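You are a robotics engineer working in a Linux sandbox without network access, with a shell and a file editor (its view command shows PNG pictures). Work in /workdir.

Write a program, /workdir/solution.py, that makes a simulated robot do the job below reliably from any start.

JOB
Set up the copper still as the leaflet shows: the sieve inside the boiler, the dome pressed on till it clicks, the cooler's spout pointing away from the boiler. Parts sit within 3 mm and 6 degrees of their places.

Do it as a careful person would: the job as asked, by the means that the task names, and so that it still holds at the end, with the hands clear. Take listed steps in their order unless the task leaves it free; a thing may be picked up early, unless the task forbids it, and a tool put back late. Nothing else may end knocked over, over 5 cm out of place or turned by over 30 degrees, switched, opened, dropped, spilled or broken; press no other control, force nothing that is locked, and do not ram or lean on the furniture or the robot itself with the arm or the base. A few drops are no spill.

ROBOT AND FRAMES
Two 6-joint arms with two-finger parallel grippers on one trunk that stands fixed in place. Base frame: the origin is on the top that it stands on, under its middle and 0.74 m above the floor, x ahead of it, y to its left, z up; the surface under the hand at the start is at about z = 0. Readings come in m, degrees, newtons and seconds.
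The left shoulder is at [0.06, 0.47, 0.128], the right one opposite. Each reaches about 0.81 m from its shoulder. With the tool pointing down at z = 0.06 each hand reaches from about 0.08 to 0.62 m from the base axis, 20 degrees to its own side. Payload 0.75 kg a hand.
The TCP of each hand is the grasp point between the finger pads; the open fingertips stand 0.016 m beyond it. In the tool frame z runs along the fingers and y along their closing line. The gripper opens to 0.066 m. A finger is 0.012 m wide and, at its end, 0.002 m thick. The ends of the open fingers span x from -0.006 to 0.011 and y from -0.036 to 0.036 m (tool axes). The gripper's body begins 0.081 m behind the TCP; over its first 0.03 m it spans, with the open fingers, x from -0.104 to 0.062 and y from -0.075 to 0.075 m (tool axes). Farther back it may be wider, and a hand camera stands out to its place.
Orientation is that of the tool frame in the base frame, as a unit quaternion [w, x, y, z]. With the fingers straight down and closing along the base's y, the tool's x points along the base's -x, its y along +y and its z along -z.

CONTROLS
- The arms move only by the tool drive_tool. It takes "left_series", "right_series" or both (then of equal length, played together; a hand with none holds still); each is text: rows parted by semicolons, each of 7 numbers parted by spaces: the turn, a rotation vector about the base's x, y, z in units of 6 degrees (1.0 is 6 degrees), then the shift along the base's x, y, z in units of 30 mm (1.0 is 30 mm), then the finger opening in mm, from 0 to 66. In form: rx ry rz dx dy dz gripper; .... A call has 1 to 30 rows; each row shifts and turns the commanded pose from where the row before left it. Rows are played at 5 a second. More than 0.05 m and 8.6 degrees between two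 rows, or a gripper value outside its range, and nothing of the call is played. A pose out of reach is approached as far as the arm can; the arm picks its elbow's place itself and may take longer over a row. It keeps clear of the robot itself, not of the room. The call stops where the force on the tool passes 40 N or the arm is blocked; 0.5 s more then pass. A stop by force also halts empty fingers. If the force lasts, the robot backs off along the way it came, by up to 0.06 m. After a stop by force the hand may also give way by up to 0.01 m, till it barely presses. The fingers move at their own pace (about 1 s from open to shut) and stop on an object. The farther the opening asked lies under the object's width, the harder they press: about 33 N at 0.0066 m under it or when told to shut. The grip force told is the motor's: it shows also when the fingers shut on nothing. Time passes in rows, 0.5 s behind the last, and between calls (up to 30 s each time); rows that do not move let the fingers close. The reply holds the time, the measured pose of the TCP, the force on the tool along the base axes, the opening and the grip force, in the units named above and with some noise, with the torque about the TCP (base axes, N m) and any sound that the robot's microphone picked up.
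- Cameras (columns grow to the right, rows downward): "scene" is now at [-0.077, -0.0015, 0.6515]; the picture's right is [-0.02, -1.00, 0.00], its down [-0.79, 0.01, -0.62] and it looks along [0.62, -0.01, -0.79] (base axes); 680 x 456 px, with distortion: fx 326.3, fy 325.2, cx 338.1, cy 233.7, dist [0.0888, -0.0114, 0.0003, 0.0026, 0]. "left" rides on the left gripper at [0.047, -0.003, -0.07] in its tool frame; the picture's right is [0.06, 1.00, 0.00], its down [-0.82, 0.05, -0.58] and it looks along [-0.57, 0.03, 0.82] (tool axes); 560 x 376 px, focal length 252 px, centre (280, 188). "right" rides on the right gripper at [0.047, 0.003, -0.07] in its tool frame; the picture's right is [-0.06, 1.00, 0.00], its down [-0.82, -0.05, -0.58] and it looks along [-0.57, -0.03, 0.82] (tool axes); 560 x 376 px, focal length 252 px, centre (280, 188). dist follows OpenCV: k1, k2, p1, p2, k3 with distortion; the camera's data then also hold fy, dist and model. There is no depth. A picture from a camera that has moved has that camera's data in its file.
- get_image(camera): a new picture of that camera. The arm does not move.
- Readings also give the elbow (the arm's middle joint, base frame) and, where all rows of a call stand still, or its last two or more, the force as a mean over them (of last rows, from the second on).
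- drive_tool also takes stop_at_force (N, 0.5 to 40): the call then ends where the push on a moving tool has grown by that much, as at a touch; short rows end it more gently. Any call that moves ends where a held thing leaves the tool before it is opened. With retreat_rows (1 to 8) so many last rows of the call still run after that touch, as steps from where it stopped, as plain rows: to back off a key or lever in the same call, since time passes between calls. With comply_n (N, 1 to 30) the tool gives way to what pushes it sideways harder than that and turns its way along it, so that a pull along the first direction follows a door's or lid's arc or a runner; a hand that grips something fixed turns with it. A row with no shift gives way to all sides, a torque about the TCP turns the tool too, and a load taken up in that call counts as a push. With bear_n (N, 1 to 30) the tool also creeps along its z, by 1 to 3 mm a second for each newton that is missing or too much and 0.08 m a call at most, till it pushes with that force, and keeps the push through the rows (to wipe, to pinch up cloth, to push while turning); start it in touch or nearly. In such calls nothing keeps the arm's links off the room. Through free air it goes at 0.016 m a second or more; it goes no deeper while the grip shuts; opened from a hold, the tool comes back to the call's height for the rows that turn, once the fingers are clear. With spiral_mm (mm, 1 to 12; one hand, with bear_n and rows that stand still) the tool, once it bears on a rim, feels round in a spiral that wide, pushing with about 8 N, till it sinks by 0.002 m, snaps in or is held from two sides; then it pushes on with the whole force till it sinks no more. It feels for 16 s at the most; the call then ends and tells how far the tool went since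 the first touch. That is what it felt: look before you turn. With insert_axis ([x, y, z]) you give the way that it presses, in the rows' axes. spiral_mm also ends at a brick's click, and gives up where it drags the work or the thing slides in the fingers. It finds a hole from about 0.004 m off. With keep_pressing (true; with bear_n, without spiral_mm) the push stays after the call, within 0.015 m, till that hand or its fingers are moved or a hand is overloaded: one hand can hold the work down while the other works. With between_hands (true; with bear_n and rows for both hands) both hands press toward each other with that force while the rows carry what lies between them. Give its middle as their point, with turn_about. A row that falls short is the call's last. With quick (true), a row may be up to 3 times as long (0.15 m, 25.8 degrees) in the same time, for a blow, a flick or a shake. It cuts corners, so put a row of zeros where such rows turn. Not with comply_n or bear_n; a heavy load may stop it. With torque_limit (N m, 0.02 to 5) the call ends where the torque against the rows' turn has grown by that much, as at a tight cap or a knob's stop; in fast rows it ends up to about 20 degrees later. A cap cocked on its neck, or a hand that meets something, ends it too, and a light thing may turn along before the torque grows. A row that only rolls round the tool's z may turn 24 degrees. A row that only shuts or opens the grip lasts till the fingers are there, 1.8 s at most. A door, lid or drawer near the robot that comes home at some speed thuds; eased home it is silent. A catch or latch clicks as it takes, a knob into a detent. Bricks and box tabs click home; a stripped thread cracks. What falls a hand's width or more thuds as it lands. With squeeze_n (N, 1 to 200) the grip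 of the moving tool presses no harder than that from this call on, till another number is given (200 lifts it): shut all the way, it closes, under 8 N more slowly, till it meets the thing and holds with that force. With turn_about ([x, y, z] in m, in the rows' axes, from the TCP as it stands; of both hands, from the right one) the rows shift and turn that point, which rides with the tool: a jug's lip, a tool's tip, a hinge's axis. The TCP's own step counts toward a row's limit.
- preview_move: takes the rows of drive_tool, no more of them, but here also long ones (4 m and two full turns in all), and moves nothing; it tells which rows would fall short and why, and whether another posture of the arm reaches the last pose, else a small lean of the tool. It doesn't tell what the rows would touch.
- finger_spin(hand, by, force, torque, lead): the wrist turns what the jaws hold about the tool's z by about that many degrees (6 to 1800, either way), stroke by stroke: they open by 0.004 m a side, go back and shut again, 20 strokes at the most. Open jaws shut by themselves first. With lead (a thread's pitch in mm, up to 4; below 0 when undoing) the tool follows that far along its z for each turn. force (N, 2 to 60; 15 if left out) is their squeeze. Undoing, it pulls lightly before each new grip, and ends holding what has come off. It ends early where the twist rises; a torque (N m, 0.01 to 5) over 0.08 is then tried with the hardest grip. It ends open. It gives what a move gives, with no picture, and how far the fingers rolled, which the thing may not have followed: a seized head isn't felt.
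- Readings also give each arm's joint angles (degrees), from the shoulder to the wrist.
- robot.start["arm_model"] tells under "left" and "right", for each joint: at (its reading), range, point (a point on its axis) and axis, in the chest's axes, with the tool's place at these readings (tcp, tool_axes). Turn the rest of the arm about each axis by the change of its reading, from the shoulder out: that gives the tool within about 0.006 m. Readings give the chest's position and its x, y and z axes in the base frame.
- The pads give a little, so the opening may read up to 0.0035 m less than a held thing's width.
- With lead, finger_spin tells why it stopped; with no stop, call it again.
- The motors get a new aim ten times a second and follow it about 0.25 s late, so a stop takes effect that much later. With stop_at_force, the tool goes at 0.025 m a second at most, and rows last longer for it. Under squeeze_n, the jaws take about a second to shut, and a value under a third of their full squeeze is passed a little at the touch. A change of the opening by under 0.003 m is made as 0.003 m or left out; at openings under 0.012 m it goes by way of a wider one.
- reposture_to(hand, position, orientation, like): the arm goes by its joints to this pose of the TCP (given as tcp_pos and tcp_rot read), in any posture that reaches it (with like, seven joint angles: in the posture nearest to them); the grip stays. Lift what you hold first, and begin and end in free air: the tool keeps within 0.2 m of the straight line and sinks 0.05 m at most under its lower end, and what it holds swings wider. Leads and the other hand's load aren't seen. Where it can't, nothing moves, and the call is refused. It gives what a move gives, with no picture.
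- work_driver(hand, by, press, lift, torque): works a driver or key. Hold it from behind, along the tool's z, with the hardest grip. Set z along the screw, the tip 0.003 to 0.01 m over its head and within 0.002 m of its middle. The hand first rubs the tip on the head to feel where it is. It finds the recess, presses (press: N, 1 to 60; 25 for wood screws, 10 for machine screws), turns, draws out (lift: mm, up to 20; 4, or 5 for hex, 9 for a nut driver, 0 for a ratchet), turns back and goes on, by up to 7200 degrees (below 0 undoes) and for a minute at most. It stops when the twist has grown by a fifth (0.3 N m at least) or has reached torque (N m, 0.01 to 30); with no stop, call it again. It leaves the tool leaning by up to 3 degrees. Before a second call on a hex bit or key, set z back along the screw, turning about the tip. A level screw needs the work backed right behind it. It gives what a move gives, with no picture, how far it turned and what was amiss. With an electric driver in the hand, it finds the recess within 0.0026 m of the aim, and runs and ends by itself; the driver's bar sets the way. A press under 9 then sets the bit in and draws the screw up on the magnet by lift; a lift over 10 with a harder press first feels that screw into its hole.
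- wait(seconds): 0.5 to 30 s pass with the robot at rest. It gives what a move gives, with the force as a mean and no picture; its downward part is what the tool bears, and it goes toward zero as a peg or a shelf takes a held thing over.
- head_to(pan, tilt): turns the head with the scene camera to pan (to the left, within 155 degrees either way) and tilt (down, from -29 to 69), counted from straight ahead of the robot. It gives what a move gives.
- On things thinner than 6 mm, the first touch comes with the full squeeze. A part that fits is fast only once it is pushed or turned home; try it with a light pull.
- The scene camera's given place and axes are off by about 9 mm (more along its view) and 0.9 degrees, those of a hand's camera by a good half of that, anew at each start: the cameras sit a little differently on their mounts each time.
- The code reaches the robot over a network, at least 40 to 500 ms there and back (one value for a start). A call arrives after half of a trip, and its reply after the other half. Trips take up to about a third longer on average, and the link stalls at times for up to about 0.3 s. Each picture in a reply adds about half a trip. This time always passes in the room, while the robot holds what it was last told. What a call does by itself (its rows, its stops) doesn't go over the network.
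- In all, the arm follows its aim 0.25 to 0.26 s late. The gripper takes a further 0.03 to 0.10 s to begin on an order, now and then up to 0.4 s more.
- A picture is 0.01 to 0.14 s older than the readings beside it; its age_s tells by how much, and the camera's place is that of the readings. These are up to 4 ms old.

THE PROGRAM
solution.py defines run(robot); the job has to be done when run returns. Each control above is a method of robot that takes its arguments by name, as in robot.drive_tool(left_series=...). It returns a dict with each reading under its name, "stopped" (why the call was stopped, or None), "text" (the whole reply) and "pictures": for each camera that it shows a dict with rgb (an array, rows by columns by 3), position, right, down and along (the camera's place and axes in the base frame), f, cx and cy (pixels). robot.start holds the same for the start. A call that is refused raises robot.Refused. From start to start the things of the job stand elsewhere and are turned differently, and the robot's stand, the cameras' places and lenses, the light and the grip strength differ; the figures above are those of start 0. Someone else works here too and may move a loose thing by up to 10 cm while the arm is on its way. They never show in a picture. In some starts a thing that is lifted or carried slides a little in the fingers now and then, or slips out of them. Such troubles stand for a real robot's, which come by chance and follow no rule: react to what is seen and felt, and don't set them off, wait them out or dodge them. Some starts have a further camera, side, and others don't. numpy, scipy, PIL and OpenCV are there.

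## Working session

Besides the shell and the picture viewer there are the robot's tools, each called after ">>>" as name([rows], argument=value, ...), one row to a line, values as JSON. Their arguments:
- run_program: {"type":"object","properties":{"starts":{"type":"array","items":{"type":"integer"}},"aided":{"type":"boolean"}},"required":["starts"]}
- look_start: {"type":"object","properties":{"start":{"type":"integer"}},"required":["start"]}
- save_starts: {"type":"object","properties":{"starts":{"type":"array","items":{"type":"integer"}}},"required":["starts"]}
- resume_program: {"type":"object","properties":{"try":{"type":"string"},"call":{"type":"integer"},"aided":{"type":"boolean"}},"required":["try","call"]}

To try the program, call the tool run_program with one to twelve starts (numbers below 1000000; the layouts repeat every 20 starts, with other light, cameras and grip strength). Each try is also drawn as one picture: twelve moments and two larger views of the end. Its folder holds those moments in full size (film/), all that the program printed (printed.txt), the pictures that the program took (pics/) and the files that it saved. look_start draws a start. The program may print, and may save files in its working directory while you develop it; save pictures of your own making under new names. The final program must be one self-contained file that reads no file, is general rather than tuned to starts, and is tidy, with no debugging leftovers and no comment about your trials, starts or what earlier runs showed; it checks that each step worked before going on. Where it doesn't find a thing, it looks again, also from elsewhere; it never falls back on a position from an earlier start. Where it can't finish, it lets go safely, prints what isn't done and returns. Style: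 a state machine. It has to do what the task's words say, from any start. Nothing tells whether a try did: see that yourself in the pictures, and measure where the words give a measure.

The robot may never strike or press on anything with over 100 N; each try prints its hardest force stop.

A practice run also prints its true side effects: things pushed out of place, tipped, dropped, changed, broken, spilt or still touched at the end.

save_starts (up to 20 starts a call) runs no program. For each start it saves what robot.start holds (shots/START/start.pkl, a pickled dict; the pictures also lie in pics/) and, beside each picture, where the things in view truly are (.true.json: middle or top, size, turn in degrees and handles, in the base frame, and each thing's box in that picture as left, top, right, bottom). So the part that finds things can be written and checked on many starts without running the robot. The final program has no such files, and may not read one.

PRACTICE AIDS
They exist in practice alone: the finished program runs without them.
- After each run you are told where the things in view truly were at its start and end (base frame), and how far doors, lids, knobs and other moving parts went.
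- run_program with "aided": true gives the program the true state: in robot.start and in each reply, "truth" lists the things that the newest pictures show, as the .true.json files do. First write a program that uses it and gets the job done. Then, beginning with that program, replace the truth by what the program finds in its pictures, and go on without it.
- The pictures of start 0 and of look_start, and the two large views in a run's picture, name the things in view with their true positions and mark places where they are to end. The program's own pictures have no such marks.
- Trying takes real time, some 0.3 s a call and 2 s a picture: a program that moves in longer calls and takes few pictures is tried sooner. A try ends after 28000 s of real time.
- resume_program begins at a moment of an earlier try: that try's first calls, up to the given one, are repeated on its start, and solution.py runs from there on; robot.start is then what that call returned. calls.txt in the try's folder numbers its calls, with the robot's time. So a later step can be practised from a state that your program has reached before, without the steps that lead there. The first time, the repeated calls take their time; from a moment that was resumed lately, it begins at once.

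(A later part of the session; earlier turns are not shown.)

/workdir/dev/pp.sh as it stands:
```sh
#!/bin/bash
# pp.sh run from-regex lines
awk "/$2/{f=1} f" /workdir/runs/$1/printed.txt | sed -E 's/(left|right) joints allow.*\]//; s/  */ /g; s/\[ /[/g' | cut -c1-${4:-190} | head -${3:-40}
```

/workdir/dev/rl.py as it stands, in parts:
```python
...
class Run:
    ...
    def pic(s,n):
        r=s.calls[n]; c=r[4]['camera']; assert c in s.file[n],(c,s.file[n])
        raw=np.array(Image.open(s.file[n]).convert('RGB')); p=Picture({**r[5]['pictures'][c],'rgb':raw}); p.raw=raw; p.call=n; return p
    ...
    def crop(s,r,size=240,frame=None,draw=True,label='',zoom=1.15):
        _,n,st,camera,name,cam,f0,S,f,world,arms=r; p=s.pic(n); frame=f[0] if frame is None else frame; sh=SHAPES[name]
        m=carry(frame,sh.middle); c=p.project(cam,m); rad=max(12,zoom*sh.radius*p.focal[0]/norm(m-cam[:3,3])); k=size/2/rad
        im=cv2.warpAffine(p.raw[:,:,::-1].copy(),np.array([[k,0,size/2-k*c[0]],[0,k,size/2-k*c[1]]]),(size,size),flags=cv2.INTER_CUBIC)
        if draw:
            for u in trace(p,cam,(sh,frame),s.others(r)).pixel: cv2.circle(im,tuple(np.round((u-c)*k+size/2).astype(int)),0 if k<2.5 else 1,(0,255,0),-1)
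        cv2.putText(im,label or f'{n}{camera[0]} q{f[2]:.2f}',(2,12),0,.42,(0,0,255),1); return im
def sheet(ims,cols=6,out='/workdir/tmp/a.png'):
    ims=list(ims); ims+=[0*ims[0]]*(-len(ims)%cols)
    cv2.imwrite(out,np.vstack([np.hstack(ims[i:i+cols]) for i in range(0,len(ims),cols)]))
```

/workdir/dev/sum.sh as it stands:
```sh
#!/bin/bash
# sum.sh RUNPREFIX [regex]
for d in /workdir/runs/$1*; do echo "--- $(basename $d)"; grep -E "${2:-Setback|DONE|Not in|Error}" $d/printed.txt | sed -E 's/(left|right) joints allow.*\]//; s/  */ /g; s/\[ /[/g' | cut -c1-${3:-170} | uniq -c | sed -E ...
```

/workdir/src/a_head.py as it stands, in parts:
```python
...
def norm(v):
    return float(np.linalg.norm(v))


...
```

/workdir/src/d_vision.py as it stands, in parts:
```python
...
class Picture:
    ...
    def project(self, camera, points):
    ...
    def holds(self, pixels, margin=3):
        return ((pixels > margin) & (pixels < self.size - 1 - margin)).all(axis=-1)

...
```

>>> run_program(starts=[0,1,5,6,8,10], aided=true)

```text
start 0: the program ran to its end; ended at 1185 s after 611 calls; force stops 0; side effects: none; picture: runs/014_start0/film.png
truly, at the start (base frame, m): still base middle [0.29, 0.017, 0.035], turned -54.0 degrees; spirit burner middle [0.398, 0.233, 0.018], turned 116.0 degrees; iron trivet middle [0.582, 0.311, 0.025], turned 33.0 degrees; copper boiler middle [0.522, 0.112, 0.038], turned -120.0 degrees; herb sieve middle [0.435, 0.335, 0.024], turned -170.0 degrees; copper cooler middle [0.156, -0.269, 0.042], turned 142.0 degrees; swan neck pipe middle [0.421, -0.296, 0.065], turned -85.0 degrees; still thermometer middle [0.515, -0.272, 0.014], turned 155.0 degrees; copper dome middle [0.508, -0.094, 0.03], turned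 38.0 degrees; small wooden stand middle [0.319, -0.261, 0.014], turned -90.0 degrees; pipe rest middle [0.421, -0.296, 0.037], turned -85.0 degrees; leaflet middle [0.673, -0.24, 0.133], turned -92.0 degrees
truly, at the end (base frame, m): still base middle [0.29, 0.017, 0.035], turned -54.0 degrees; iron trivet middle [0.25, 0.073, 0.043], turned 34.0 degrees; copper boiler middle [0.25, 0.073, 0.101], turned -146.0 degrees; copper cooler middle [0.348, -0.064, 0.104], turned -54.0 degrees; swan neck pipe middle [0.295, 0.01, 0.183], turned -54.0 degrees; still thermometer middle [0.249, 0.073, 0.233], turned 175.0 degrees; copper dome middle [0.25, 0.073, 0.161], turned 64.0 degrees; small wooden stand middle [0.319, -0.261, 0.014], turned -90.0 degrees; pipe rest middle [0.421, -0.297, 0.037], turned -85.0 degrees

start 1: the program ran to its end; ended at 1842 s after 781 calls; force stops 0; side effects: none; picture: runs/014_start1/film.png
truly, at the start (base frame, m): still base middle [0.388, 0.158, 0.035], turned -91.0 degrees; spirit burner middle [0.229, 0.137, 0.018], turned 104.0 degrees; iron trivet middle [0.228, 0.547, 0.025], turned -133.0 degrees; copper boiler middle [0.575, 0.326, 0.038], turned -67.0 degrees; herb sieve middle [0.15, 0.269, 0.024], turned 46.0 degrees; copper cooler middle [0.138, 0.016, 0.042], turned -150.0 degrees; swan neck pipe middle [0.401, -0.129, 0.065], turned -90.0 degrees; still thermometer middle [0.322, -0.246, 0.014], turned 52.0 degrees; copper dome middle [0.19, -0.161, 0.03], turned 99.0 degrees; small wooden stand middle [0.319, -0.161, 0.014], turned -90.0 degrees; leaflet middle [0.596, -0.173, 0.133], turned -84.0 degrees; pipe rest middle [0.401, -0.129, 0.037], turned -90.0 degrees
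truly, at the end (base frame, m):

start 5: the program ran to its end; ended at 1110 s after 601 calls; force stops 0; side effects: none; picture: runs/014_start5/film.png
truly, at the start (base frame, m): still base middle [0.503, 0.225, 0.035], turned 23.0 degrees; spirit burner middle [0.474, 0.563, 0.018], turned 154.0 degrees; iron trivet middle [0.275, 0.554, 0.025], turned 55.0 degrees; copper boiler middle [0.226, 0.206, 0.038], turned -87.0 degrees; herb sieve middle [0.235, 0.313, 0.024], turned -19.0 degrees; copper cooler middle [0.142, -0.102, 0.042], turned 77.0 degrees; swan neck pipe middle [0.434, -0.041, 0.065], turned -97.0 degrees; still thermometer middle [0.522, -0.004, 0.014], turned -103.0 degrees; copper dome middle [0.417, -0.274, 0.03], turned 163.0 degrees; pipe rest middle [0.434, -0.041, 0.037], turned -97.0 degrees; small wooden stand middle [0.319, -0.161, 0.014], turned -90.0 degrees; leaflet middle [0.653, -0.147, 0.133], turned -90.0 degrees
truly, at the end (base frame, m): still base middle [0.503, 0.224, 0.035], turned 23.0 degrees; spirit burner middle [0.439, 0.197, 0.036], turned 118.0 degrees; iron trivet middle [0.437, 0.197, 0.043], turned 23.0 degrees; copper boiler middle [0.438, 0.197, 0.101], turned -52.0 degrees; copper cooler middle [0.594, 0.262, 0.104], turned 23.0 degrees; swan neck pipe middle [0.51, 0.226, 0.183], turned 23.0 degrees; still thermometer middle [0.438, 0.196, 0.233], turned -84.0 degrees; copper dome middle [0.438, 0.197, 0.161], turned -100.0 degrees; small wooden stand middle [0.319, -0.161, 0.014], turned -90.0 degrees

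start 6: the program ran to its end; ended at 910 s after 483 calls; force stops 0; side effects: none; picture: runs/014_start6/film.png
truly, at the start (base frame, m): still base middle [0.346, 0.109, 0.035], turned 4.0 degrees; spirit burner middle [0.491, 0.315, 0.018], turned -6.0 degrees; iron trivet middle [0.485, 0.414, 0.025], turned 49.0 degrees; copper boiler middle [0.246, 0.454, 0.038], turned 99.0 degrees; herb sieve middle [0.355, 0.343, 0.024], turned -117.0 degrees; copper cooler middle [0.171, -0.207, 0.042], turned 144.0 degrees; swan neck pipe middle [0.411, -0.166, 0.065], turned -88.0 degrees; still thermometer middle [0.233, -0.017, 0.014], turned -28.0 degrees; copper dome middle [0.314, -0.049, 0.03], turned 89.0 degrees; small wooden stand middle [0.319, -0.161, 0.014], turned -90.0 degrees; pipe rest middle [0.411, -0.166, 0.037], turned -88.0 degrees; leaflet middle [0.615, -0.214, 0.133], turned -98.0 degrees
truly, at the end (base frame, m): still base middle [0.346, 0.109, 0.035], turned 4.0 degrees; iron trivet middle [0.276, 0.104, 0.043], turned 4.0 degrees; copper boiler middle [0.276, 0.105, 0.101], turned 74.0 degrees; copper cooler middle [0.445, 0.116, 0.104], turned 8.0 degrees; swan neck pipe middle [0.353, 0.109, 0.183], turned 3.0 degrees; still thermometer middle [0.233, -0.017, 0.014], turned -28.0 degrees; copper dome middle [0.276, 0.105, 0.161], turned 99.0 degrees; pipe rest middle [0.411, -0.166, 0.037], turned -88.0 degrees; small wooden stand middle [0.319, -0.161, 0.014], turned -90.0 degrees

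start 8: the program ran to its end; ended at 1383 s after 801 calls; force stops 0; side effects: none; picture: runs/014_start8/film.png
truly, at the start (base frame, m): still base middle [0.393, 0.068, 0.035], turned -83.0 degrees; spirit burner middle [0.213, 0.101, 0.018], turned 6.0 degrees; iron trivet middle [0.237, 0.214, 0.025], turned 7.0 degrees; copper boiler middle [0.527, 0.392, 0.038], turned -138.0 degrees; herb sieve middle [0.333, 0.276, 0.024], turned 11.0 degrees; copper cooler middle [0.319, -0.373, 0.042], turned 18.0 degrees; swan neck pipe middle [0.445, -0.196, 0.065], turned -88.0 degrees; still thermometer middle [0.269, -0.253, 0.014], turned 95.0 degrees; copper dome middle [0.217, -0.166, 0.03], turned -108.0 degrees; small wooden stand middle [0.319, -0.211, 0.014], turned -90.0 degrees; pipe rest middle [0.445, -0.196, 0.037], turned -88.0 degrees; leaflet middle [0.649, -0.175, 0.133], turned -98.0 degrees
truly, at the end (base frame, m): still base middle [0.393, 0.067, 0.035], turned -83.0 degrees; spirit burner middle [0.385, 0.137, 0.036], turned 27.0 degrees; iron trivet middle [0.385, 0.137, 0.043], turned 7.0 degrees; copper boiler middle [0.385, 0.136, 0.101], turned 172.0 degrees; copper cooler middle [0.406, -0.032, 0.104], turned -82.0 degrees; swan neck pipe middle [0.394, 0.059, 0.183], turned -83.0 degrees; still thermometer middle [0.384, 0.136, 0.233], turned 4.0 degrees; copper dome middle [0.385, 0.136, 0.161], turned -76.0 degrees; small wooden stand middle [0.319, -0.211, 0.014], turned -90.0 degrees

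start 10: the program ran to its end; ended at 1073 s after 542 calls; force stops 0; side effects: st gauge is still touched; picture: runs/014_start10/film.png
truly, at the start (base frame, m): still base middle [0.167, -0.04, 0.035], turned 97.0 degrees; spirit burner middle [0.545, 0.178, 0.018], turned 83.0 degrees; iron trivet middle [0.268, 0.358, 0.025], turned 69.0 degrees; copper boiler middle [0.34, 0.075, 0.038], turned 54.0 degrees; herb sieve middle [0.391, 0.395, 0.024], turned -100.0 degrees; copper cooler middle [0.295, -0.509, 0.042], turned -161.0 degrees; swan neck pipe middle [0.376, -0.3, 0.065], turned -79.0 degrees; still thermometer middle [0.345, -0.131, 0.014], turned -115.0 degrees; copper dome middle [0.176, -0.254, 0.03], turned -4.0 degrees; pipe rest middle [0.376, -0.3, 0.037], turned -79.0 degrees; small wooden stand middle [0.269, -0.311, 0.014], turned -90.0 degrees; leaflet middle [0.592, -0.255, 0.133], turned -83.0 degrees
truly, at the end (base frame, m): still base middle [0.167, -0.04, 0.035], turned 97.0 degrees; spirit burner middle [0.176, -0.11, 0.036], turned 29.0 degrees; iron trivet middle [0.175, -0.11, 0.043], turned -83.0 degrees; copper boiler middle [0.175, -0.11, 0.101], turned 67.0 degrees; copper cooler middle [0.155, 0.059, 0.104], turned 97.0 degrees; swan neck pipe middle [0.166, -0.033, 0.183], turned 96.0 degrees; still thermometer middle [0.344, -0.135, 0.045], turned -117.0 degrees; copper dome middle [0.175, -0.11, 0.161], turned -1.0 degrees; pipe rest middle [0.376, -0.299, 0.037], turned -79.0 degrees; small wooden stand middle [0.269, -0.311, 0.014], turned -90.0 degrees; leaflet middle [0.592, -0.255, 0.133], turned -83.0 degrees
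```

```bash
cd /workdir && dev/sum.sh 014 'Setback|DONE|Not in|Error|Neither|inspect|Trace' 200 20
```

```text
--- 014_start0
Setback: the left arm was stopped: stopped in row 14 (left hand): the held thing left the tool; the commanded pose is now the measured one
inspect#67 burner [358. 139. 16.] lean142 low0.0 ([0.358, 0.136, 0.015], [-0.017, 0.048], 141) 2.0s
inspect#117 burner [142. 39. 22.] lean90 low0.0 ([0.142, 0.039, 0.023], [-0.005, 0.05], 90) 3.1s
Setback: the boiler is not where it was
Setback: the left arm was stopped: stopped in row 9 (left hand): the held thing left the tool; the commanded pose is now the measured one
inspect#304 sieve [429. 303. 24.] lean1 low0.2 ([0.431, 0.3, 0.024], [0.0, 0.047], 0) 10.1s
Setback: the dome is not where it was
DONE ['burner', 'trivet', 'boiler', 'sieve', 'dome', 'cooler', 'pipe', 'thermometer'] {'burner': 3, 'boiler': 2, 'sieve': 2, 'pipe': 2} cpu68
--- 014_start1
Setback: the left arm was stopped: stopped in row 10 (left hand): the held thing left the tool; the commanded pose is now the measured one
inspect#211 sieve [155. 322. 16.] lean118 low0.0 ([0.154, 0.32, 0.016], [-0.02, 0.052], 119) 7.9s
inspect#260 sieve [181. 139. 20.] lean80 low0.0 ([0.178, 0.138, 0.019], [-0.012, 0.051], 81) 8.7s
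Setback: the sieve is not where it was
Setback: the thermometer is not where it was
inspect#613 thermometer NONE [52. 13. 17.] lean93 low1.3 ([0.322, -0.246, 0.014], [0.0, 0.028], 0) 4.9s
inspect#634 thermometer NONE [754. 315. 14.] lean96 low-1.9 ([0.322, -0.246, 0.014], [0.0, 0.028], 0) 3.2s
inspect#679 thermometer NONE [641. 46. 14.] lean86 low-0.5 ([0.322, -0.246, 0.014], [0.0, 0.028], 0) 7.2s
inspect#706 thermometer NONE [510. -516. 10.] lean54 low0.2 ([0.322, -0.246, 0.014], [0.0, 0.028], 0) 9.1s
Not in place: thermometer.
DONE ['burner', 'trivet', 'boiler', 'sieve', 'dome', 'cooler', 'pipe'] {'sieve': 4, 'thermometer': 11} cpu385
--- 014_start10
12 Setback: the thermometer is not where it was
Not in place: thermometer.
DONE ['burner', 'trivet', 'boiler', 'sieve', 'dome', 'cooler', 'pipe'] {'thermometer': 13} cpu49
--- 014_start5
Setback: the left arm was stopped: stopped in row 9 (left hand): the held thing left the tool; the commanded pose is now the measured one
inspect#222 sieve [445. 304. 21.] lean79 low0.0 ([0.445, 0.307, 0.019], [-0.012, 0.051], 81) 6.6s
Setback: the left arm was stopped: stopped in row 11 (left hand): the held thing left the tool; the commanded pose is now the measured one
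inspect#400 cooler NONE [140. -106. 42.] lean1 low-0.2 ([0.145, -0.102, 0.042], [0.0, 0.084], 0) 8.8s
inspect#411 cooler [132. -106. 42.] lean0 low-0.0 ([0.145, -0.102, 0.042], [0.0, 0.084], 0) 8.4s
2 Setback: the thermometer is not where it was
DONE ['burner', 'trivet', 'boiler', 'sieve', 'dome', 'cooler', 'pipe', 'thermometer'] {'sieve': 2, 'dome': 2, 'cooler': 3, 'thermometer': 3} cpu77
--- 014_start6
4 Setback: the cooler is not where it was
Setback: the pipe does not sit in its place
Setback: the pipe is not where it was
4 Setback: the left arm can't reach that far
Not in place: pipe, thermometer.
DONE ['burner', 'trivet', 'boiler', 'sieve', 'dome', 'cooler'] {'cooler': 5, 'pipe': 2} cpu44
--- 014_start8
Setback: the trivet is not where it was
4 Setback: the sieve is not where it was
2 Setback: the cooler did not sink into its place
3 Setback: the thermometer is not where it was
DONE ['burner', 'trivet', 'boiler', 'sieve', 'dome', 'cooler', 'pipe', 'thermometer'] {'trivet': 2, 'sieve': 5, 'cooler': 4, 'thermometer': 4} cpu68
```

View /workdir/runs/014_start0/film.png

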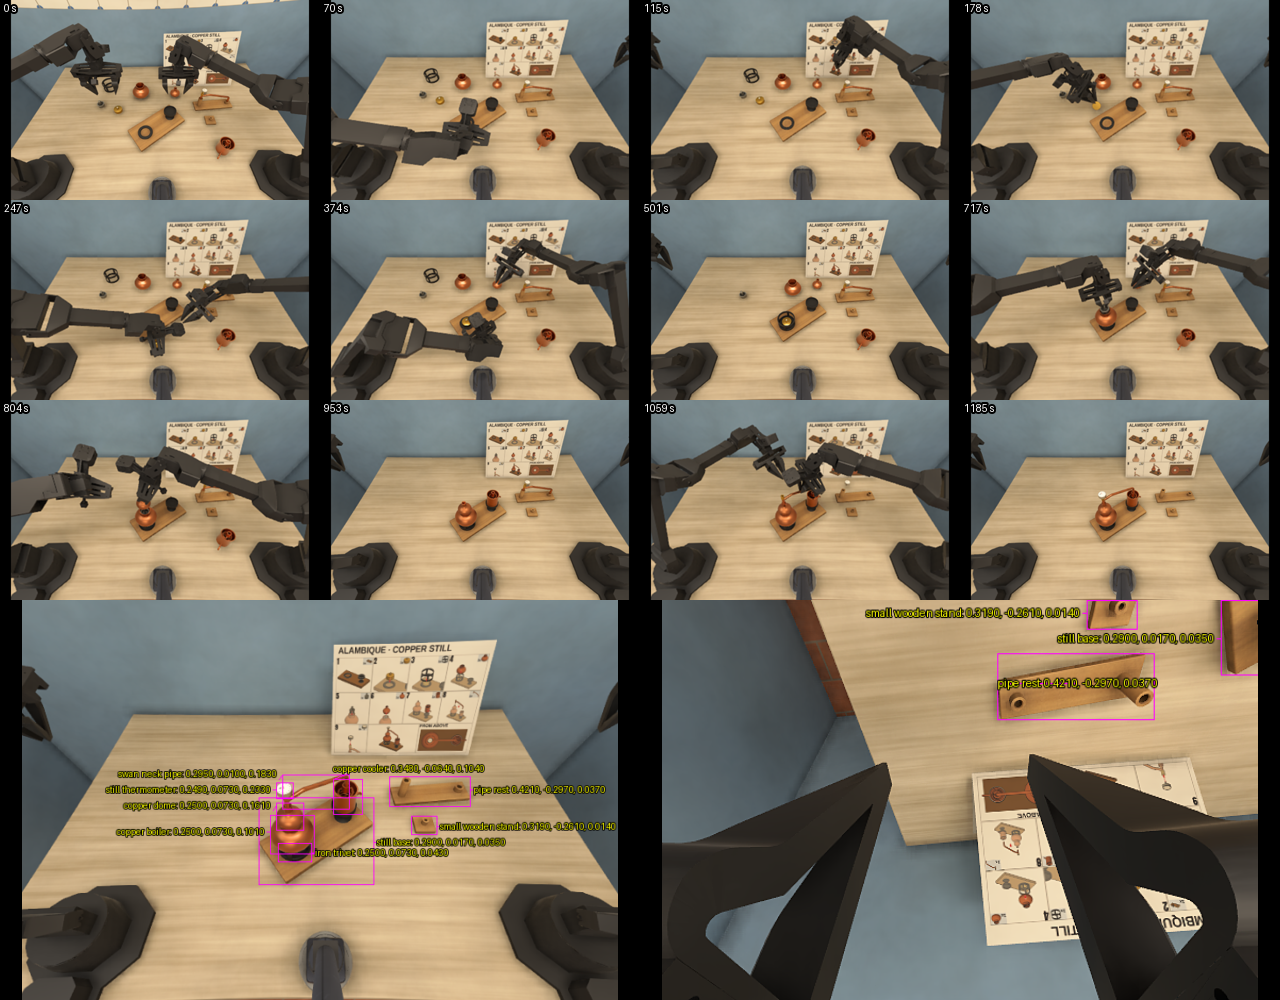

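```bash
cd /workdir && cat dev/rl.py dev/t5.py; echo; dev/pp.sh 014_start10 '== approach thermometer' 60 170
```

```text
from lib import *
from PIL import Image
class Run:
    def __init__(s,name):
        s.name=name; s.dir=glob.glob(f'/workdir/runs/{name}')[0]; s.L=pickle.load(open(s.dir+'/log.pkl','rb'))
        s.calls={r[1]:r for r in s.L if r[0]=='call'}; s.fits=[r for r in s.L if r[0]=='fit']
        files=sorted(glob.glob(s.dir+'/pics/*.png')+glob.glob(s.dir+'/pics/*.jpg'),key=lambda f:int(os.path.basename(f).split('_')[0])); files=[f for f in files if not os.path.basename(f).startswith('000')]
        s.file=dict(zip([n for n,r in s.calls.items() if r[3]=='get_image'],files))
    @functools.lru_cache(40)
    def pic(s,n):
        r=s.calls[n]; c=r[4]['camera']; assert c in s.file[n],(c,s.file[n])
        raw=np.array(Image.open(s.file[n]).convert('RGB')); p=Picture({**r[5]['pictures'][c],'rgb':raw}); p.raw=raw; p.call=n; return p
    def truth(s,n,name):
        for k in range(n,0,-1):
            for t in s.calls[k][5].get('truth') or []:
                if NAMES.get(t['name'])==name: return t
    def others(s,r):
        _,n,st,camera,name,cam,f0,S,f,world,arms=r
        B=[(SHAPES[k],v) for k,v in world.items() if k!=name]+[(MAST,pose())]
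        for h,(sh,q,g) in arms.items():
            F=sh@chain(q); b=[(x,F[l]) for l,x in LINK_SHAPES.items()]+[(fingers(round(g/MM,1)),F[6])]
            B+=b[-1:] if h==camera else b+[(PLINTH,SHOULDERS[h])]
        return B
    def crop(s,r,size=240,frame=None,draw=True,label='',zoom=1.15):
        _,n,st,camera,name,cam,f0,S,f,world,arms=r; p=s.pic(n); frame=f[0] if frame is None else frame; sh=SHAPES[name]
        m=carry(frame,sh.middle); c=p.project(cam,m); rad=max(12,zoom*sh.radius*p.focal[0]/norm(m-cam[:3,3])); k=size/2/rad
        im=cv2.warpAffine(p.raw[:,:,::-1].copy(),np.array([[k,0,size/2-k*c[0]],[0,k,size/2-k*c[1]]]),(size,size),flags=cv2.INTER_CUBIC)
        if draw:
            for u in trace(p,cam,(sh,frame),s.others(r)).pixel: cv2.circle(im,tuple(np.round((u-c)*k+size/2).astype(int)),0 if k<2.5 else 1,(0,255,0),-1)
        cv2.putText(im,label or f'{n}{camera[0]} q{f[2]:.2f}',(2,12),0,.42,(0,0,255),1); return im
def sheet(ims,cols=6,out='/workdir/tmp/a.png'):
    ims=list(ims); ims+=[0*ims[0]]*(-len(ims)%cols)
    cv2.imwrite(out,np.vstack([np.hstack(ims[i:i+cols]) for i in range(0,len(ims),cols)]))
from rl import *
ims=[]; size=int(sys.argv[1]); cols=int(sys.argv[2])
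for spec in sys.argv[3:]:
    run,name,calls=spec.split(':'); R=Run(run)
    for n in calls.split(','):
        r=[r for r in R.fits if r[4]==name and r[1]==int(n)][-1]; ims.append(R.crop(r,size,zoom=1.0))
sheet(ims,cols)

== approach thermometer #412 cpu42 right tilt12 cost0.1
 #413 t822 r n17 go[35.99 332.9 -206.53] miss[2.12 -0.79 0.34] F[0.8, -1.4, 1.0] gap53.8/0.1 
 fit#414 r thermometer q0.83x113 d[0.66 0.08 -0.4 -0.05 0.03 0.04] m1.4
 #415 t826 r n12 go[1.22 4.21 -60.32] miss[0.77 -1.02 -1.87] F[1.4, -0.1, 2.1] gap53.8/0.0 
 fit#416 r thermometer q0.60x138 d[-0.47 0.05 0.15 0.02 -0. -0.1 ] m0.6
 #417 t828 r n5 go[0.87 3.35 -12.62] miss[-1.38 1.15 0.32] F[1.0, 0.1, 1.6] gap53.8/0.0 
 fit#418 r thermometer q0.54x138 d[-0. -0.21 0.16 0.03 -0.02 -0.03] m0.6
 #419 t830 r n5 go[1.02 -1.05 -0.13] miss[-0.61 -0.13 -1.58] F[-0.1, -0.6, 1.0] gap53.8/0.1 
 #420 t832 r n5 go[0.85 0.06 0.13] miss[0.15 -0.46 -0.42] F[-0.8, -0.5, 0.9] gap53.8/0.0 
 #421 t834 r n5 go[0.76 1.22 -4.82] miss[-0.06 0.18 0.81] F[-0.4, -0.4, 0.7] gap53.8/0.1 
 #422 t836 r n5 go[0.69 0.57 -4.93] miss[-0.79 -0.27 -0.56] F[0.2, 0.8, -0.1] gap53.8/0.0 
 #423 t837 r n5 go[1.11 0.67 -2.69] miss[0.39 0.03 0.7 ] F[-0.1, 1.3, 1.5] gap53.8/0.1 
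 #424 t839 r n5 go[-0.1 0.09 -1.09] miss[-1. 0.4 -0.71] F[-0.1, -0.6, 0.9] gap53.8/0.1 
 #425 t841 r n5 go[0.81 -0.25 0.08] miss[0.29 -1.15 -2.28] F[-2.4, -3.0, 1.8] gap53.8/0.1 
 #426 t843 r n5 go[0.19 1.11 0.19] miss[-0.19 0.71 -0.11] F[0.3, 1.4, 0.1] gap53.8/0.0 
 fit#427 r thermometer q0.38x146 d[0.08 -0.4 0.12 0.01 -0.02 0.04] m0.6
Setback: the thermometer is not where it was
== recover thermometer #427 cpu42 
 #428 t844 r n2 go[0. 0. 0.] miss[-0.09 -0.1 -0.1 ] F[1.4, 0.8, -0.4] gap53.8/0.1 
 #429 t847 r n12 go[-4.54 -4.58 29.36] miss[0.73 -0.23 -0.14] F[0.4, 0.8, -2.4] gap53.8/0.2 
 #430 t850 r n11 go[-3.65 -3.11 59.76] miss[-0.25 -1.77 -0.17] F[-0.5, -1.0, -2.7] gap53.8/0.0 
== survey thermometer #430 cpu42 
 #431 t854 r n17 go[-33.83 -331.51 208.36] miss[-1.18 -0.4 -0.55] F[0.2, 0.6, -1.8] gap53.8/0.0 
== choose thermometer #432 cpu42 
== approach thermometer #432 cpu42 right tilt12 cost0.1
 #433 t859 r n17 go[34.89 332.89 -204.9 ] miss[1.32 -3.08 -1.09] F[0.9, 0.6, 2.7] gap53.8/0.0 
 fit#434 r thermometer q0.82x112 d[1.29 0.23 -0.36 -0.05 0.02 0.09] m1.6
 #435 t862 r n11 go[2.68 6.69 -58.89] miss[-0.69 2.3 2.17] F[0.5, -0.4, 1.8] gap53.8/0.2 
 fit#436 r thermometer q0.49x132 d[-0.01 0.01 0.16 -0.01 0.03 -0.13] m0.5
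 #437 t864 r n5 go[2.8 -0.01 -16.82] miss[-1.49 2.03 -1.37] F[-0.5, 1.1, 1.1] gap53.8/0.0 
 fit#438 r thermometer q0.51x143 d[-0.39 -0.15 0.29 0.02 -0.03 0.06] m0.9
 #439 t866 r n5 go[1.02 -1.45 -0.07] miss[0.47 -1.28 -2.22] F[0.8, 0.3, 1.1] gap53.8/0.0 
 #440 t868 r n5 go[0.07 0.89 0.14] miss[-0.57 -0.39 -0.25] F[0.5, 0.8, 0.7] gap53.8/0.0 
 #441 t870 r n5 go[0.48 0.5 0.15] miss[-0.49 -0.5 -0.44] F[-1.8, -1.2, 0.2] gap53.8/0.1 
 #442 t871 r n5 go[0.52 0.53 0.16] miss[0.77 0.26 0.04] F[0.4, 0.7, -0.4] gap53.8/0.1 
 #443 t873 r n5 go[0.19 0.68 -4.99] miss[-0.27 -0.87 2.48] F[-0.2, -0.3, 1.5] gap53.8/0.0 
 #444 t875 r n5 go[0.5 1.08 -4.88] miss[-0.31 -0.09 -0.92] F[-2.6, -1.8, 0.8] gap53.8/0.1 
 #445 t876 r n5 go[0.59 0.55 -1.81] miss[-0.19 0.15 0.4 ] F[-1.2, -1.9, 0.8] gap53.8/0.1 
 fit#446 r thermometer q0.40x146 d[0.8 0.63 0.18 0.02 -0.03 0.04] m1.3
Setback: the thermometer is not where it was
== recover thermometer #446 cpu43 
 #447 t878 r n2 go[0. 0. 0.] miss[0.29 -0.5 -0.3 ] F[0.1, -0.2, 1.1] gap53.8/0.1 
 #448 t881 r n12 go[-4.44 -4.61 29.37] miss[2.23 -0.18 0.65] F[0.2, 0.0, -2.2] gap53.8/0.0 
 #449 t884 r n11 go[-5.08 -3.18 58.98] miss[0.39 -0.82 1.01] F[-0.2, 0.6, -2.8] gap53.8/0.0 
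== survey thermometer #449 cpu43 
 #450 t888 r n17 go[-34.52 -331.2 203.96] miss[-3.28 1.59 1.05] F[0.2, 0.3, -2.2] gap53.8/0.0 
== choose thermometer #451 cpu43 
== approach thermometer #451 cpu43 right tilt12 cost0.1
 #452 t893 r n17 go[37.06 330.97 -206.51] miss[1.94 -1.08 0. ] F[-0.8, -0.9, 2.1] gap53.8/0.0 
 fit#453 r thermometer q0.80x111 d[1.39 0.51 -0.38 -0.03 0.03 -0.03] m1.7
 #454 t896 r n12 go[2.15 4.95 -60. ] miss[0.25 -0.34 -0.79] F[0.6, 0.7, 1.1] gap53.8/0.2 
 fit#455 r thermometer q0.62x137 d[-0.56 -0.39 0.09 0.01 -0.01 -0.02] m0.7
 #456 t898 r n5 go[1.3 2.24 -13.77] miss[0.82 -0.44 0.26] F[0.9, 0.8, 1.8] gap53.8/0.1 
 fit#457 r thermometer q0.54x141 d[0.15 0.14 0.27 0.03 -0.01 -0.08] m0.9
 #458 t900 r n5 go[-0.55 0.42 -0.01] miss[-0.96 0.47 -1.49] F[-0.3, -1.0, 0.6] gap53.8/0.1 
 #459 t902 r n5 go[0.77 -0.1 0.09] miss[-0.68 -0.41 -0.39] F[0.5, 0.3, 0.8] gap53.8/0.2 
 #460 t904 r n5 go[0.72 0.33 0.15] miss[-0.82 0.18 -0.85] F[0.9, -0.9, 1.6] gap53.8/0.1 
 #461 t906 r n5 go[0.88 0.01 0.13] miss[0.72 0.39 0.17] F[-0.3, -0.3, 0.9] gap53.8/0.1 
 #462 t907 r n5 go[0.29 0.43 -5.01] miss[0.11 -0.03 0.81] F[-0.7, -0.4, 0.8] gap53.8/0.0 
 #463 t909 r n5 go[0.47 0.65 -4.95] miss[0.64 0.04 1.66] F[0.1, 0.3, 2.0] gap53.8/0.0 
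```

```bash
cd /workdir && for s in 0 1 5 8; do echo --- $s; dev/pp.sh 014_start$s '== approach thermometer' 4000 120 | grep -E 'fit#.* (thermometer|pipe)|Setback|==' | head -34; done
```

```text
--- 0
== approach thermometer #552 cpu65 right tilt35 cost1.5
 fit#554 r thermometer q0.79x129 d[1.25 1.38 -0.31 -0.05 0.05 0.13] m2.0
 fit#556 r thermometer q0.73x147 d[-0.26 -0.35 -0.13 -0.01 -0.03 0.03] m0.7
 fit#558 r thermometer q0.79x164 d[-0.29 -0.22 0.19 -0.15 -0.1 0.25] m1.4
 fit#573 r thermometer q0.80x161 d[-0.14 0.08 0.16 -0.01 -0.02 0.04] m0.6
== grasp thermometer #573 cpu65 
 fit#576 r thermometer q0.66x163 d[0.44 0.31 0.59 0.38 -0.75 -0.12] m1.2
== bring thermometer #576 cpu66 
 fit#580 l pipe q0.84x131 d[1.02 0.43 -0.13 -0.19 0.13 -0.35] m5.5
 fit#580 l thermometer q0.46x56 d[0.25 0.21 0.64 1.15 -0.84 -0.71] m1.4
 fit#581 r pipe q0.98x126 d[-0.09 -0.28 -0.01 -0.08 -0.14 0.08] m1.4
 fit#581 r thermometer q0.58x168 d[0.1 0.21 -0.12 0.08 0.05 0.05] m0.4
 fit#583 l pipe q0.87x128 d[0.35 0.2 -0.01 -0.13 0.15 -0.2 ] m3.6
 fit#583 l thermometer q0.78x72 d[-0.35 -0.3 1.37 -0.89 -0.05 0.1 ] m2.3
 fit#584 r pipe q0.96x237 d[-0.21 0.24 0.1 -0.19 -0.14 0.06] m2.5
 fit#584 r thermometer q0.59x159 d[-0.09 -0.21 -0.91 0.86 0.02 -0.77] m3.9
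== insert thermometer #584 cpu67 
 fit#589 l pipe q0.85x118 d[0.14 0.09 -0.07 -0.1 0.04 -0.14] m2.1
 fit#589 l thermometer q0.84x85 d[0.01 0.1 0.17 -0.14 -1.03 -1.4 ] m1.2
 fit#590 r pipe q0.96x248 d[-0.18 0.12 -0.11 -0.01 -0.07 0.05] m1.5
 fit#590 r thermometer q0.57x157 d[-0.04 -0.12 -0.32 0.31 0.78 -0.36] m2.3
 fit#601 l pipe q0.86x98 d[0.63 0.2 -0.01 -0.01 0.05 0.29] m2.9
 fit#601 l thermometer q0.88x61 d[-0.08 0.08 0.53 -0.32 0.18 0.13] m1.0
 fit#602 r pipe q0.95x237 d[-0.1 0.15 0.14 -0.13 -0.2 0.06] m2.5
 fit#602 r thermometer q0.57x138 d[-0.19 -0.13 -0.53 0.39 0.2 0.72] m2.5
== release thermometer #602 cpu67 
== check thermometer #606 cpu67 
 fit#607 l pipe q0.83x99 d[0.21 0.1 0.03 0.01 0.12 0.02] m1.9
 fit#607 l thermometer q0.95x93 d[0.33 1.28 0.54 -1.37 -0.14 0.31] m1.2
 fit#608 r pipe q0.88x108 d[-0.19 -0.17 -0.16 -0. -0.12 0.12] m2.2
 fit#608 r thermometer q0.79x117 d[0.22 -1.24 -0.83 -0.22 0.52 -1.44] m2.9
== survey thermometer #608 cpu68 
== choose thermometer #611 cpu68 
== report None #611 cpu68 
--- 1
== approach thermometer #525 cpu69 right tilt0 cost5.6
 fit#527 r thermometer q0.96x103 d[0.36 0.28 -0.45 -0.01 0.04 0.21] m1.4
 fit#529 r thermometer q0.00x130 d[-0. 0. -0. 0. -0. -0.] m0.0
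Setback: the thermometer is not where it was
== recover thermometer #529 cpu69 
== survey thermometer #532 cpu69 
 fit#534 s thermometer q0.00x49 d[0.06 -0. 0. -0. 0. -0. ] m0.1
 fit#536 s thermometer q0.00x65 d[0.01 0.01 -0. -0. 0. -0. ] m0.0
 fit#538 s thermometer q0.00x44 d[-0.01 -0.01 0. 0. 0. 0. ] m0.0
 fit#540 s thermometer q0.00x50 d[0.04 0. 0. -0. 0. -0. ] m0.0
 fit#551 l thermometer q0.00x71 d[0.02 -0.03 0. 0. 0. 0. ] m0.0
 fit#556 r thermometer q0.00x66 d[0. 0.05 0. -0. 0. -0. ] m0.1
== choose thermometer #561 cpu73 
== survey thermometer #561 cpu73 
== choose thermometer #589 cpu112 
== survey thermometer #589 cpu112 
== choose thermometer #605 cpu135 
== survey thermometer #605 cpu135 
== choose thermometer #626 cpu160 
== survey thermometer #626 cpu160 
== choose thermometer #662 cpu206 
== survey thermometer #662 cpu206 
== choose thermometer #672 cpu227 
== survey thermometer #672 cpu227 
 fit#697 l thermometer q0.41x28 d[-0.12 0.23 -3.18 -9.19 11.96 -4.47] m1.3
== choose thermometer #698 cpu261 
== survey thermometer #698 cpu261 
== choose thermometer #734 cpu314 
== survey thermometer #734 cpu314 
== choose thermometer #762 cpu358 
== survey thermometer #762 cpu358 
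== choose thermometer #781 cpu385 
== report thermometer #781 cpu385 
--- 5
== approach thermometer #521 cpu73 left tilt25 cost1.7
 fit#524 l thermometer q0.52x128 d[0.02 -0.02 -0.25 0.04 0.09 0.08] m0.9
 fit#526 l thermometer q0.55x142 d[-0.19 -0.41 -0.29 0.03 -0.06 0.01] m1.0
 fit#528 l thermometer q0.27x153 d[0.01 0.22 -0.13 0.03 -0.01 -0.04] m0.6
Setback: the thermometer is not where it was
== recover thermometer #528 cpu73 
== survey thermometer #531 cpu73 
== choose thermometer #534 cpu73 
== approach thermometer #534 cpu74 left tilt25 cost1.7
 fit#537 l thermometer q0.54x119 d[1.24 -0.19 -0.17 0.03 0.07 0.16] m1.2
 fit#539 l thermometer q0.42x144 d[-0.42 -0.28 -0.38 0.03 -0.02 -0.07] m1.3
 fit#541 l thermometer q0.36x151 d[-0.65 -0.39 -0.44 0.04 0.01 -0.12] m1.4
Setback: the thermometer is not where it was
== recover thermometer #541 cpu74 
== survey thermometer #544 cpu74 
== choose thermometer #547 cpu74 
== approach thermometer #547 cpu74 left tilt25 cost1.7
 fit#550 l thermometer q0.55x121 d[1.73 0.14 -0.18 0.03 0.06 0.1 ] m1.5
 fit#552 l thermometer q0.49x142 d[-0.68 -0.32 -0.44 0.03 -0.03 -0.12] m1.6
 fit#554 l thermometer q0.72x155 d[-0.93 -0.56 -0.04 0.02 -0.08 -0.19] m0.9
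 fit#562 l thermometer q0.69x159 d[-0.04 0.28 0.05 -0.02 -0.08 -0.13] m0.7
== grasp thermometer #562 cpu75 
 fit#565 l thermometer q0.40x154 d[0.44 -0.43 -0.33 -0.66 -0.09 -0.16] m0.8
== bring thermometer #565 cpu75 
 fit#568 r pipe q0.95x255 d[-0.17 -0.47 -0.1 -0.17 -0.03 -0.06] m1.3
 fit#568 r thermometer q0.32x75 d[-0.35 -0.36 -0.38 0.66 1.09 0.14] m0.8
 fit#569 l pipe q0.83x319 d[-0.33 0.22 0.05 0.22 0.11 -0.1 ] m1.5
 fit#569 l thermometer q0.68x147 d[0.6 -0.39 -0.27 -0.55 -0.35 -0.1 ] m0.7
 fit#571 r pipe q0.93x240 d[-0.02 -0. -0.15 0.04 -0.01 -0. ] m1.0
 fit#571 r thermometer q0.42x85 d[-0.61 0.35 0.12 1.64 1.09 -1.36] m1.6
 fit#572 l pipe q0.80x328 d[-0.19 -0.09 0. 0.08 0.07 -0.01] m1.3
 fit#572 l thermometer q0.66x152 d[0. 0.03 0.08 -0.01 -0.17 0.04] m0.2
== insert thermometer #572 cpu76 
 fit#577 r pipe q0.91x242 d[-0.05 -0.01 -0.12 -0.03 0.03 -0.01] m1.0
--- 8
== approach thermometer #691 cpu64 right tilt65 cost4.6
 fit#694 r thermometer q0.81x92 d[0.76 -0.16 -0.41 0.02 -0.03 -0.08] m1.3
 fit#696 r thermometer q0.82x166 d[-0.41 0.1 0. 0.2 0.12 -0.83] m1.6
 fit#698 r thermometer q0.32x167 d[-0.11 0.07 -0.1 0.04 0.04 -0.01] m0.7
Setback: the thermometer is not where it was
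== recover thermometer #698 cpu64 
== survey thermometer #701 cpu64 
== choose thermometer #704 cpu64 
== approach thermometer #704 cpu64 right tilt65 cost4.7
 fit#707 r thermometer q0.84x95 d[0.78 -0.22 -0.36 -0.03 -0.05 -0.03] m1.3
 fit#709 r thermometer q0.82x164 d[-0.74 0.07 0.09 0.21 0.11 -0.77] m1.9
 fit#711 r thermometer q0.46x134 d[-0.1 0.49 -0.12 0.09 0.03 -0.46] m1.1
 fit#716 r thermometer q0.36x140 d[-0.35 0.63 -0.38 0.13 0.03 -0.86] m2.2
Setback: the thermometer is not where it was
== recover thermometer #716 cpu65 
== survey thermometer #719 cpu65 
== choose thermometer #722 cpu65 
== approach thermometer #722 cpu65 right tilt65 cost4.7
 fit#725 r thermometer q0.76x99 d[0.32 -0.15 -0.48 -0.01 0.02 0.33] m1.5
 fit#727 r thermometer q0.81x166 d[0.03 0.22 0.23 0.15 0.1 -0.42] m1.6
 fit#729 r thermometer q0.45x134 d[-0.11 0.48 0.13 0.02 0.02 -0.04] m0.9
 fit#735 r thermometer q0.35x141 d[-0.88 0.78 -0.16 0.09 0.02 -0.54] m1.3
Setback: the thermometer is not where it was
== recover thermometer #735 cpu65 
== survey thermometer #738 cpu65 
== choose thermometer #741 cpu65 
== approach thermometer #741 cpu66 right tilt65 cost4.7
 fit#744 r thermometer q0.74x93 d[0.06 0.24 -0.36 0.01 0.01 0.12] m1.1
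 fit#746 r thermometer q0.81x166 d[0.19 -0.17 0.16 0.15 0.13 -0.18] m1.5
 fit#748 r thermometer q0.47x135 d[-0.33 -0.01 -0. 0.03 0.03 0.09] m0.4
 fit#757 r thermometer q0.41x135 d[-0.56 0.21 -0.12 0.06 0.04 -0.34] m0.9
== grasp thermometer #757 cpu66 
 fit#760 r thermometer q0.27x139 d[-0.26 -0.13 0.1 0.54 0.71 -0.1 ] m0.5
== bring thermometer #760 cpu66 
```

```bash
cd /workdir/dev && export OMP_NUM_THREADS=1 OPENBLAS_NUM_THREADS=1 && cat > t5.py <<'EOF'
from rl import *
ims=[]; size=int(sys.argv[1]); cols=int(sys.argv[2])
for spec in sys.argv[3:]:
    run,name,calls=spec.split(':'); R=Run(run)
    for n in calls.split(','):
        r=[r for r in R.fits if r[4]==name and r[1]==int(n)][-1]; ims.append(R.crop(r,size,zoom=float(os.environ.get('Z',1.0)),draw=not os.environ.get('RAW')))
sheet(ims,cols)
EOF
RAW=1 Z=1.5 python t5.py 200 6 014_start10:thermometer:414,416,427 014_start1:thermometer:527,529,551 014_start5:thermometer:524,528,541,565,568,571 014_start8:thermometer:694,696,698,716,735,760 014_start0:thermometer:554,576,580,581,583,601
```

```text
(no output)
```

View /workdir/tmp/a.png

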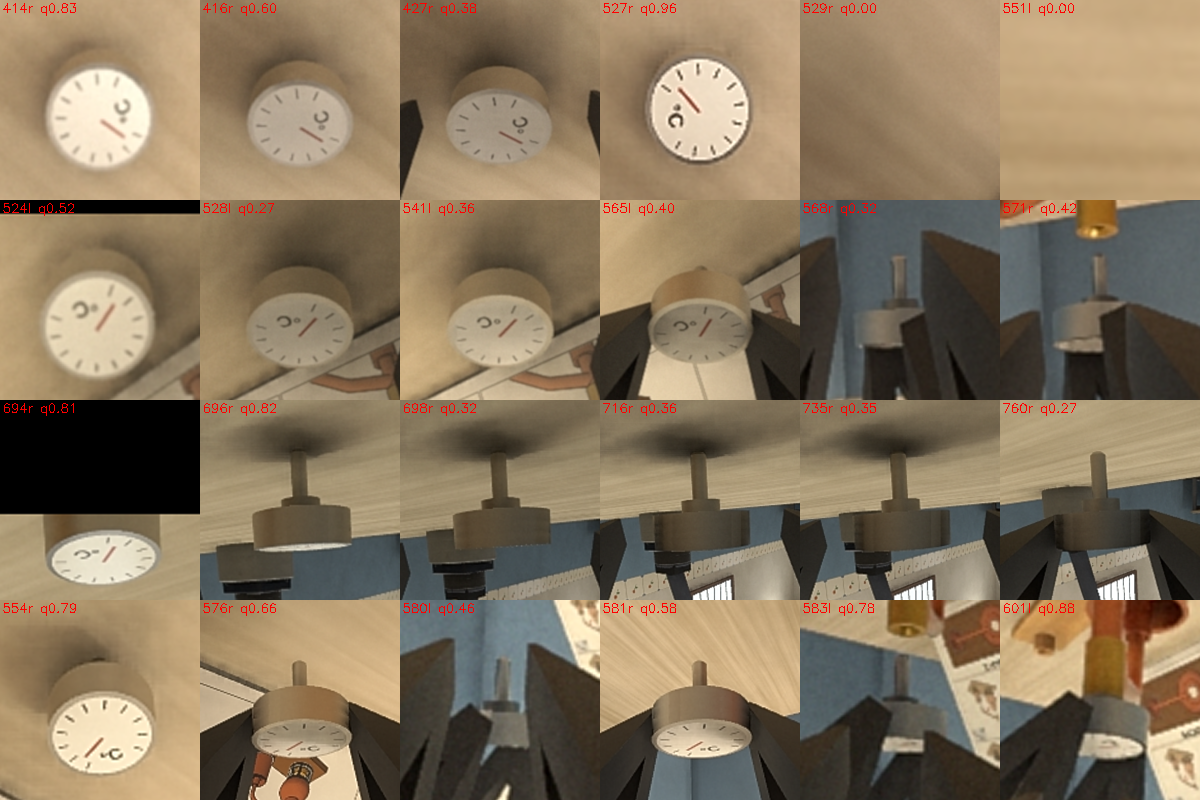

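View /workdir/runs/014_start1/film.png

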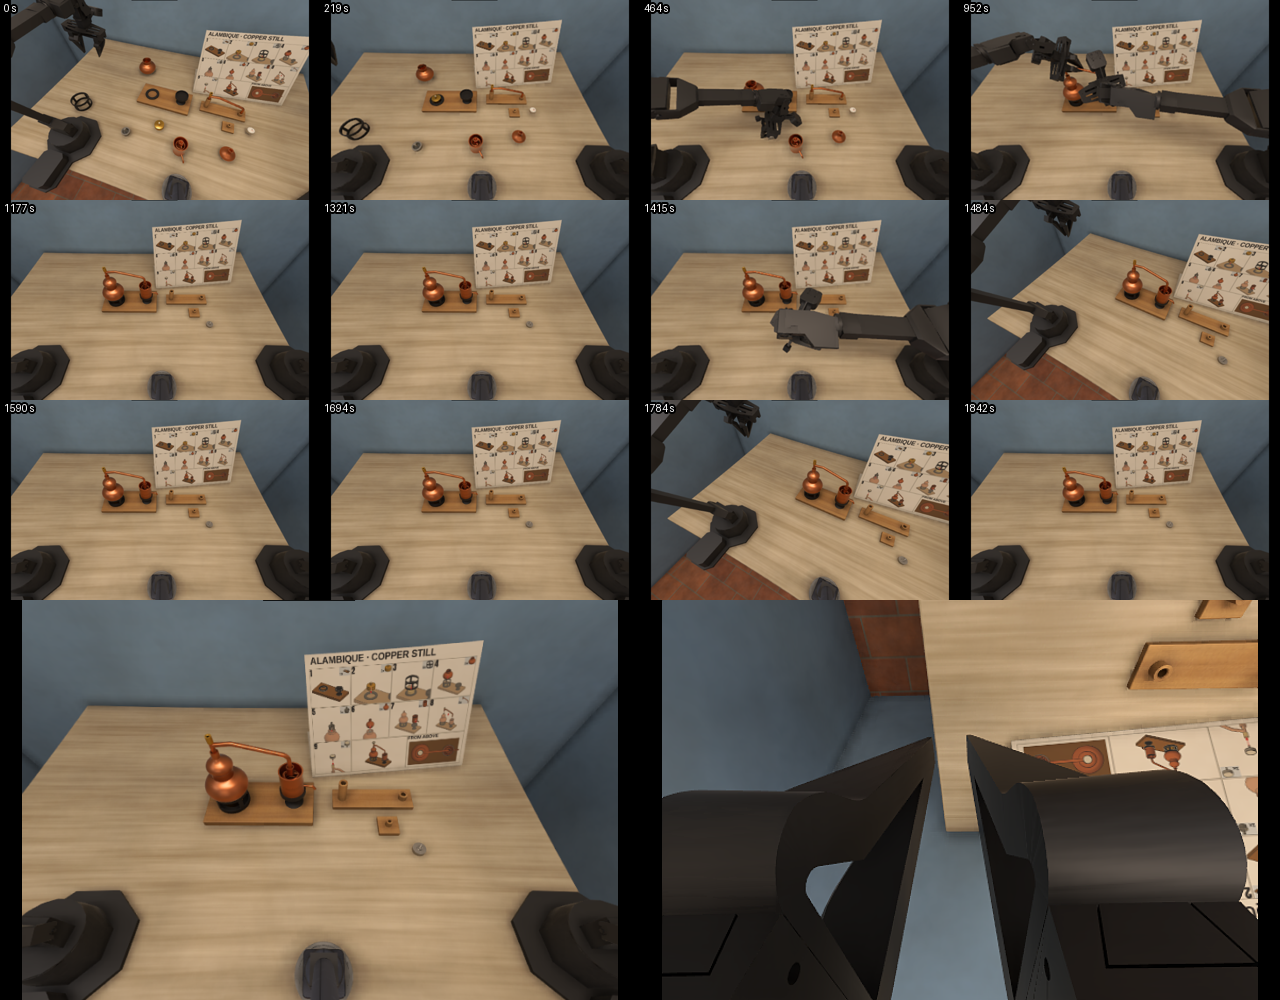

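```bash
cd /workdir/dev && export OMP_NUM_THREADS=1 OPENBLAS_NUM_THREADS=1 && python - <<'EOF'
from rl import *
R=Run('014_start1')
last=None
for n,r in R.calls.items():
    for t in r[5].get('truth') or []:
        if 'thermo' in t['name'] and n>500:
            k=(t['centre'],t['tilt'])
            if k!=last: print(n,r[3],r[4] if r[3]!='drive_tool' else '',k)
            last=k
print([n for n,r in R.calls.items() if n>520 and r[3]=='get_image' and any('thermo' in t['name'] for t in r[5].get('truth') or [])])
print(R.file[527],R.file[529],R.file[534])
a=[cv2.imread(R.file[n]) for n in (527,529,524,534) if n in R.file]
print([x.shape for x in a])
cv2.imwrite('/workdir/tmp/a.png',np.vstack([np.hstack(a[:2]),np.hstack([cv2.resize(x,(560,376)) for x in (a[2:]+a[2:])[:2]])]))
EOF
```

```text
501 drive_tool  ([0.322, -0.246, 0.014], 0)
[521, 522, 525, 527]
/workdir/runs/014_start1/pics/571_right.png /workdir/runs/014_start1/pics/573_right.png /workdir/runs/014_start1/pics/578_scene.png
[(376, 560, 3), (376, 560, 3), (456, 680, 3)]
```

```bash
cd /workdir/dev && export OMP_NUM_THREADS=1 OPENBLAS_NUM_THREADS=1 && python - <<'EOF'
from rl import *
R=Run('014_start1')
ims=[]
P=np.array([.262,-.215,.008])
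cams={}
for r in R.fits:
    if r[1]>=527: cams[r[1]]=r[5]
for n,cam in cams.items():
    p=R.pic(n); c=p.project(cam,P); d=norm(P-cam[:3,3])
    if p.holds(c,20) and (P-cam[:3,3])@cam[:3,2]>0 and (d<.45 or n<537):
        rad=.05*p.focal[0]/d; k=100/rad
        im=cv2.warpAffine(p.raw[:,:,::-1].copy(),np.array([[k,0,100-k*c[0]],[0,k,100-k*c[1]]]),(200,200),flags=cv2.INTER_CUBIC)
        cv2.putText(im,f'{n} {d:.2f}',(2,12),0,.42,(0,0,255),1); ims.append(im)
print(len(ims)); sheet(ims[:12],6)
EOF
grep -E 'find#.*thermometer' ../runs/014_start1/printed.txt | cut -c1-70 | tail -45 | grep -v NONE
```

```text
14
    find#671 l thermometer [631.  55.  13.] yaw146 lean86 ([0.322, -0.
    find#697 l thermometer [ 520. -512.    2.] yaw25 lean54 ([0.322, -
    find#780 l thermometer [755. 164.  16.] yaw83 lean97 ([0.322, -0.2
```

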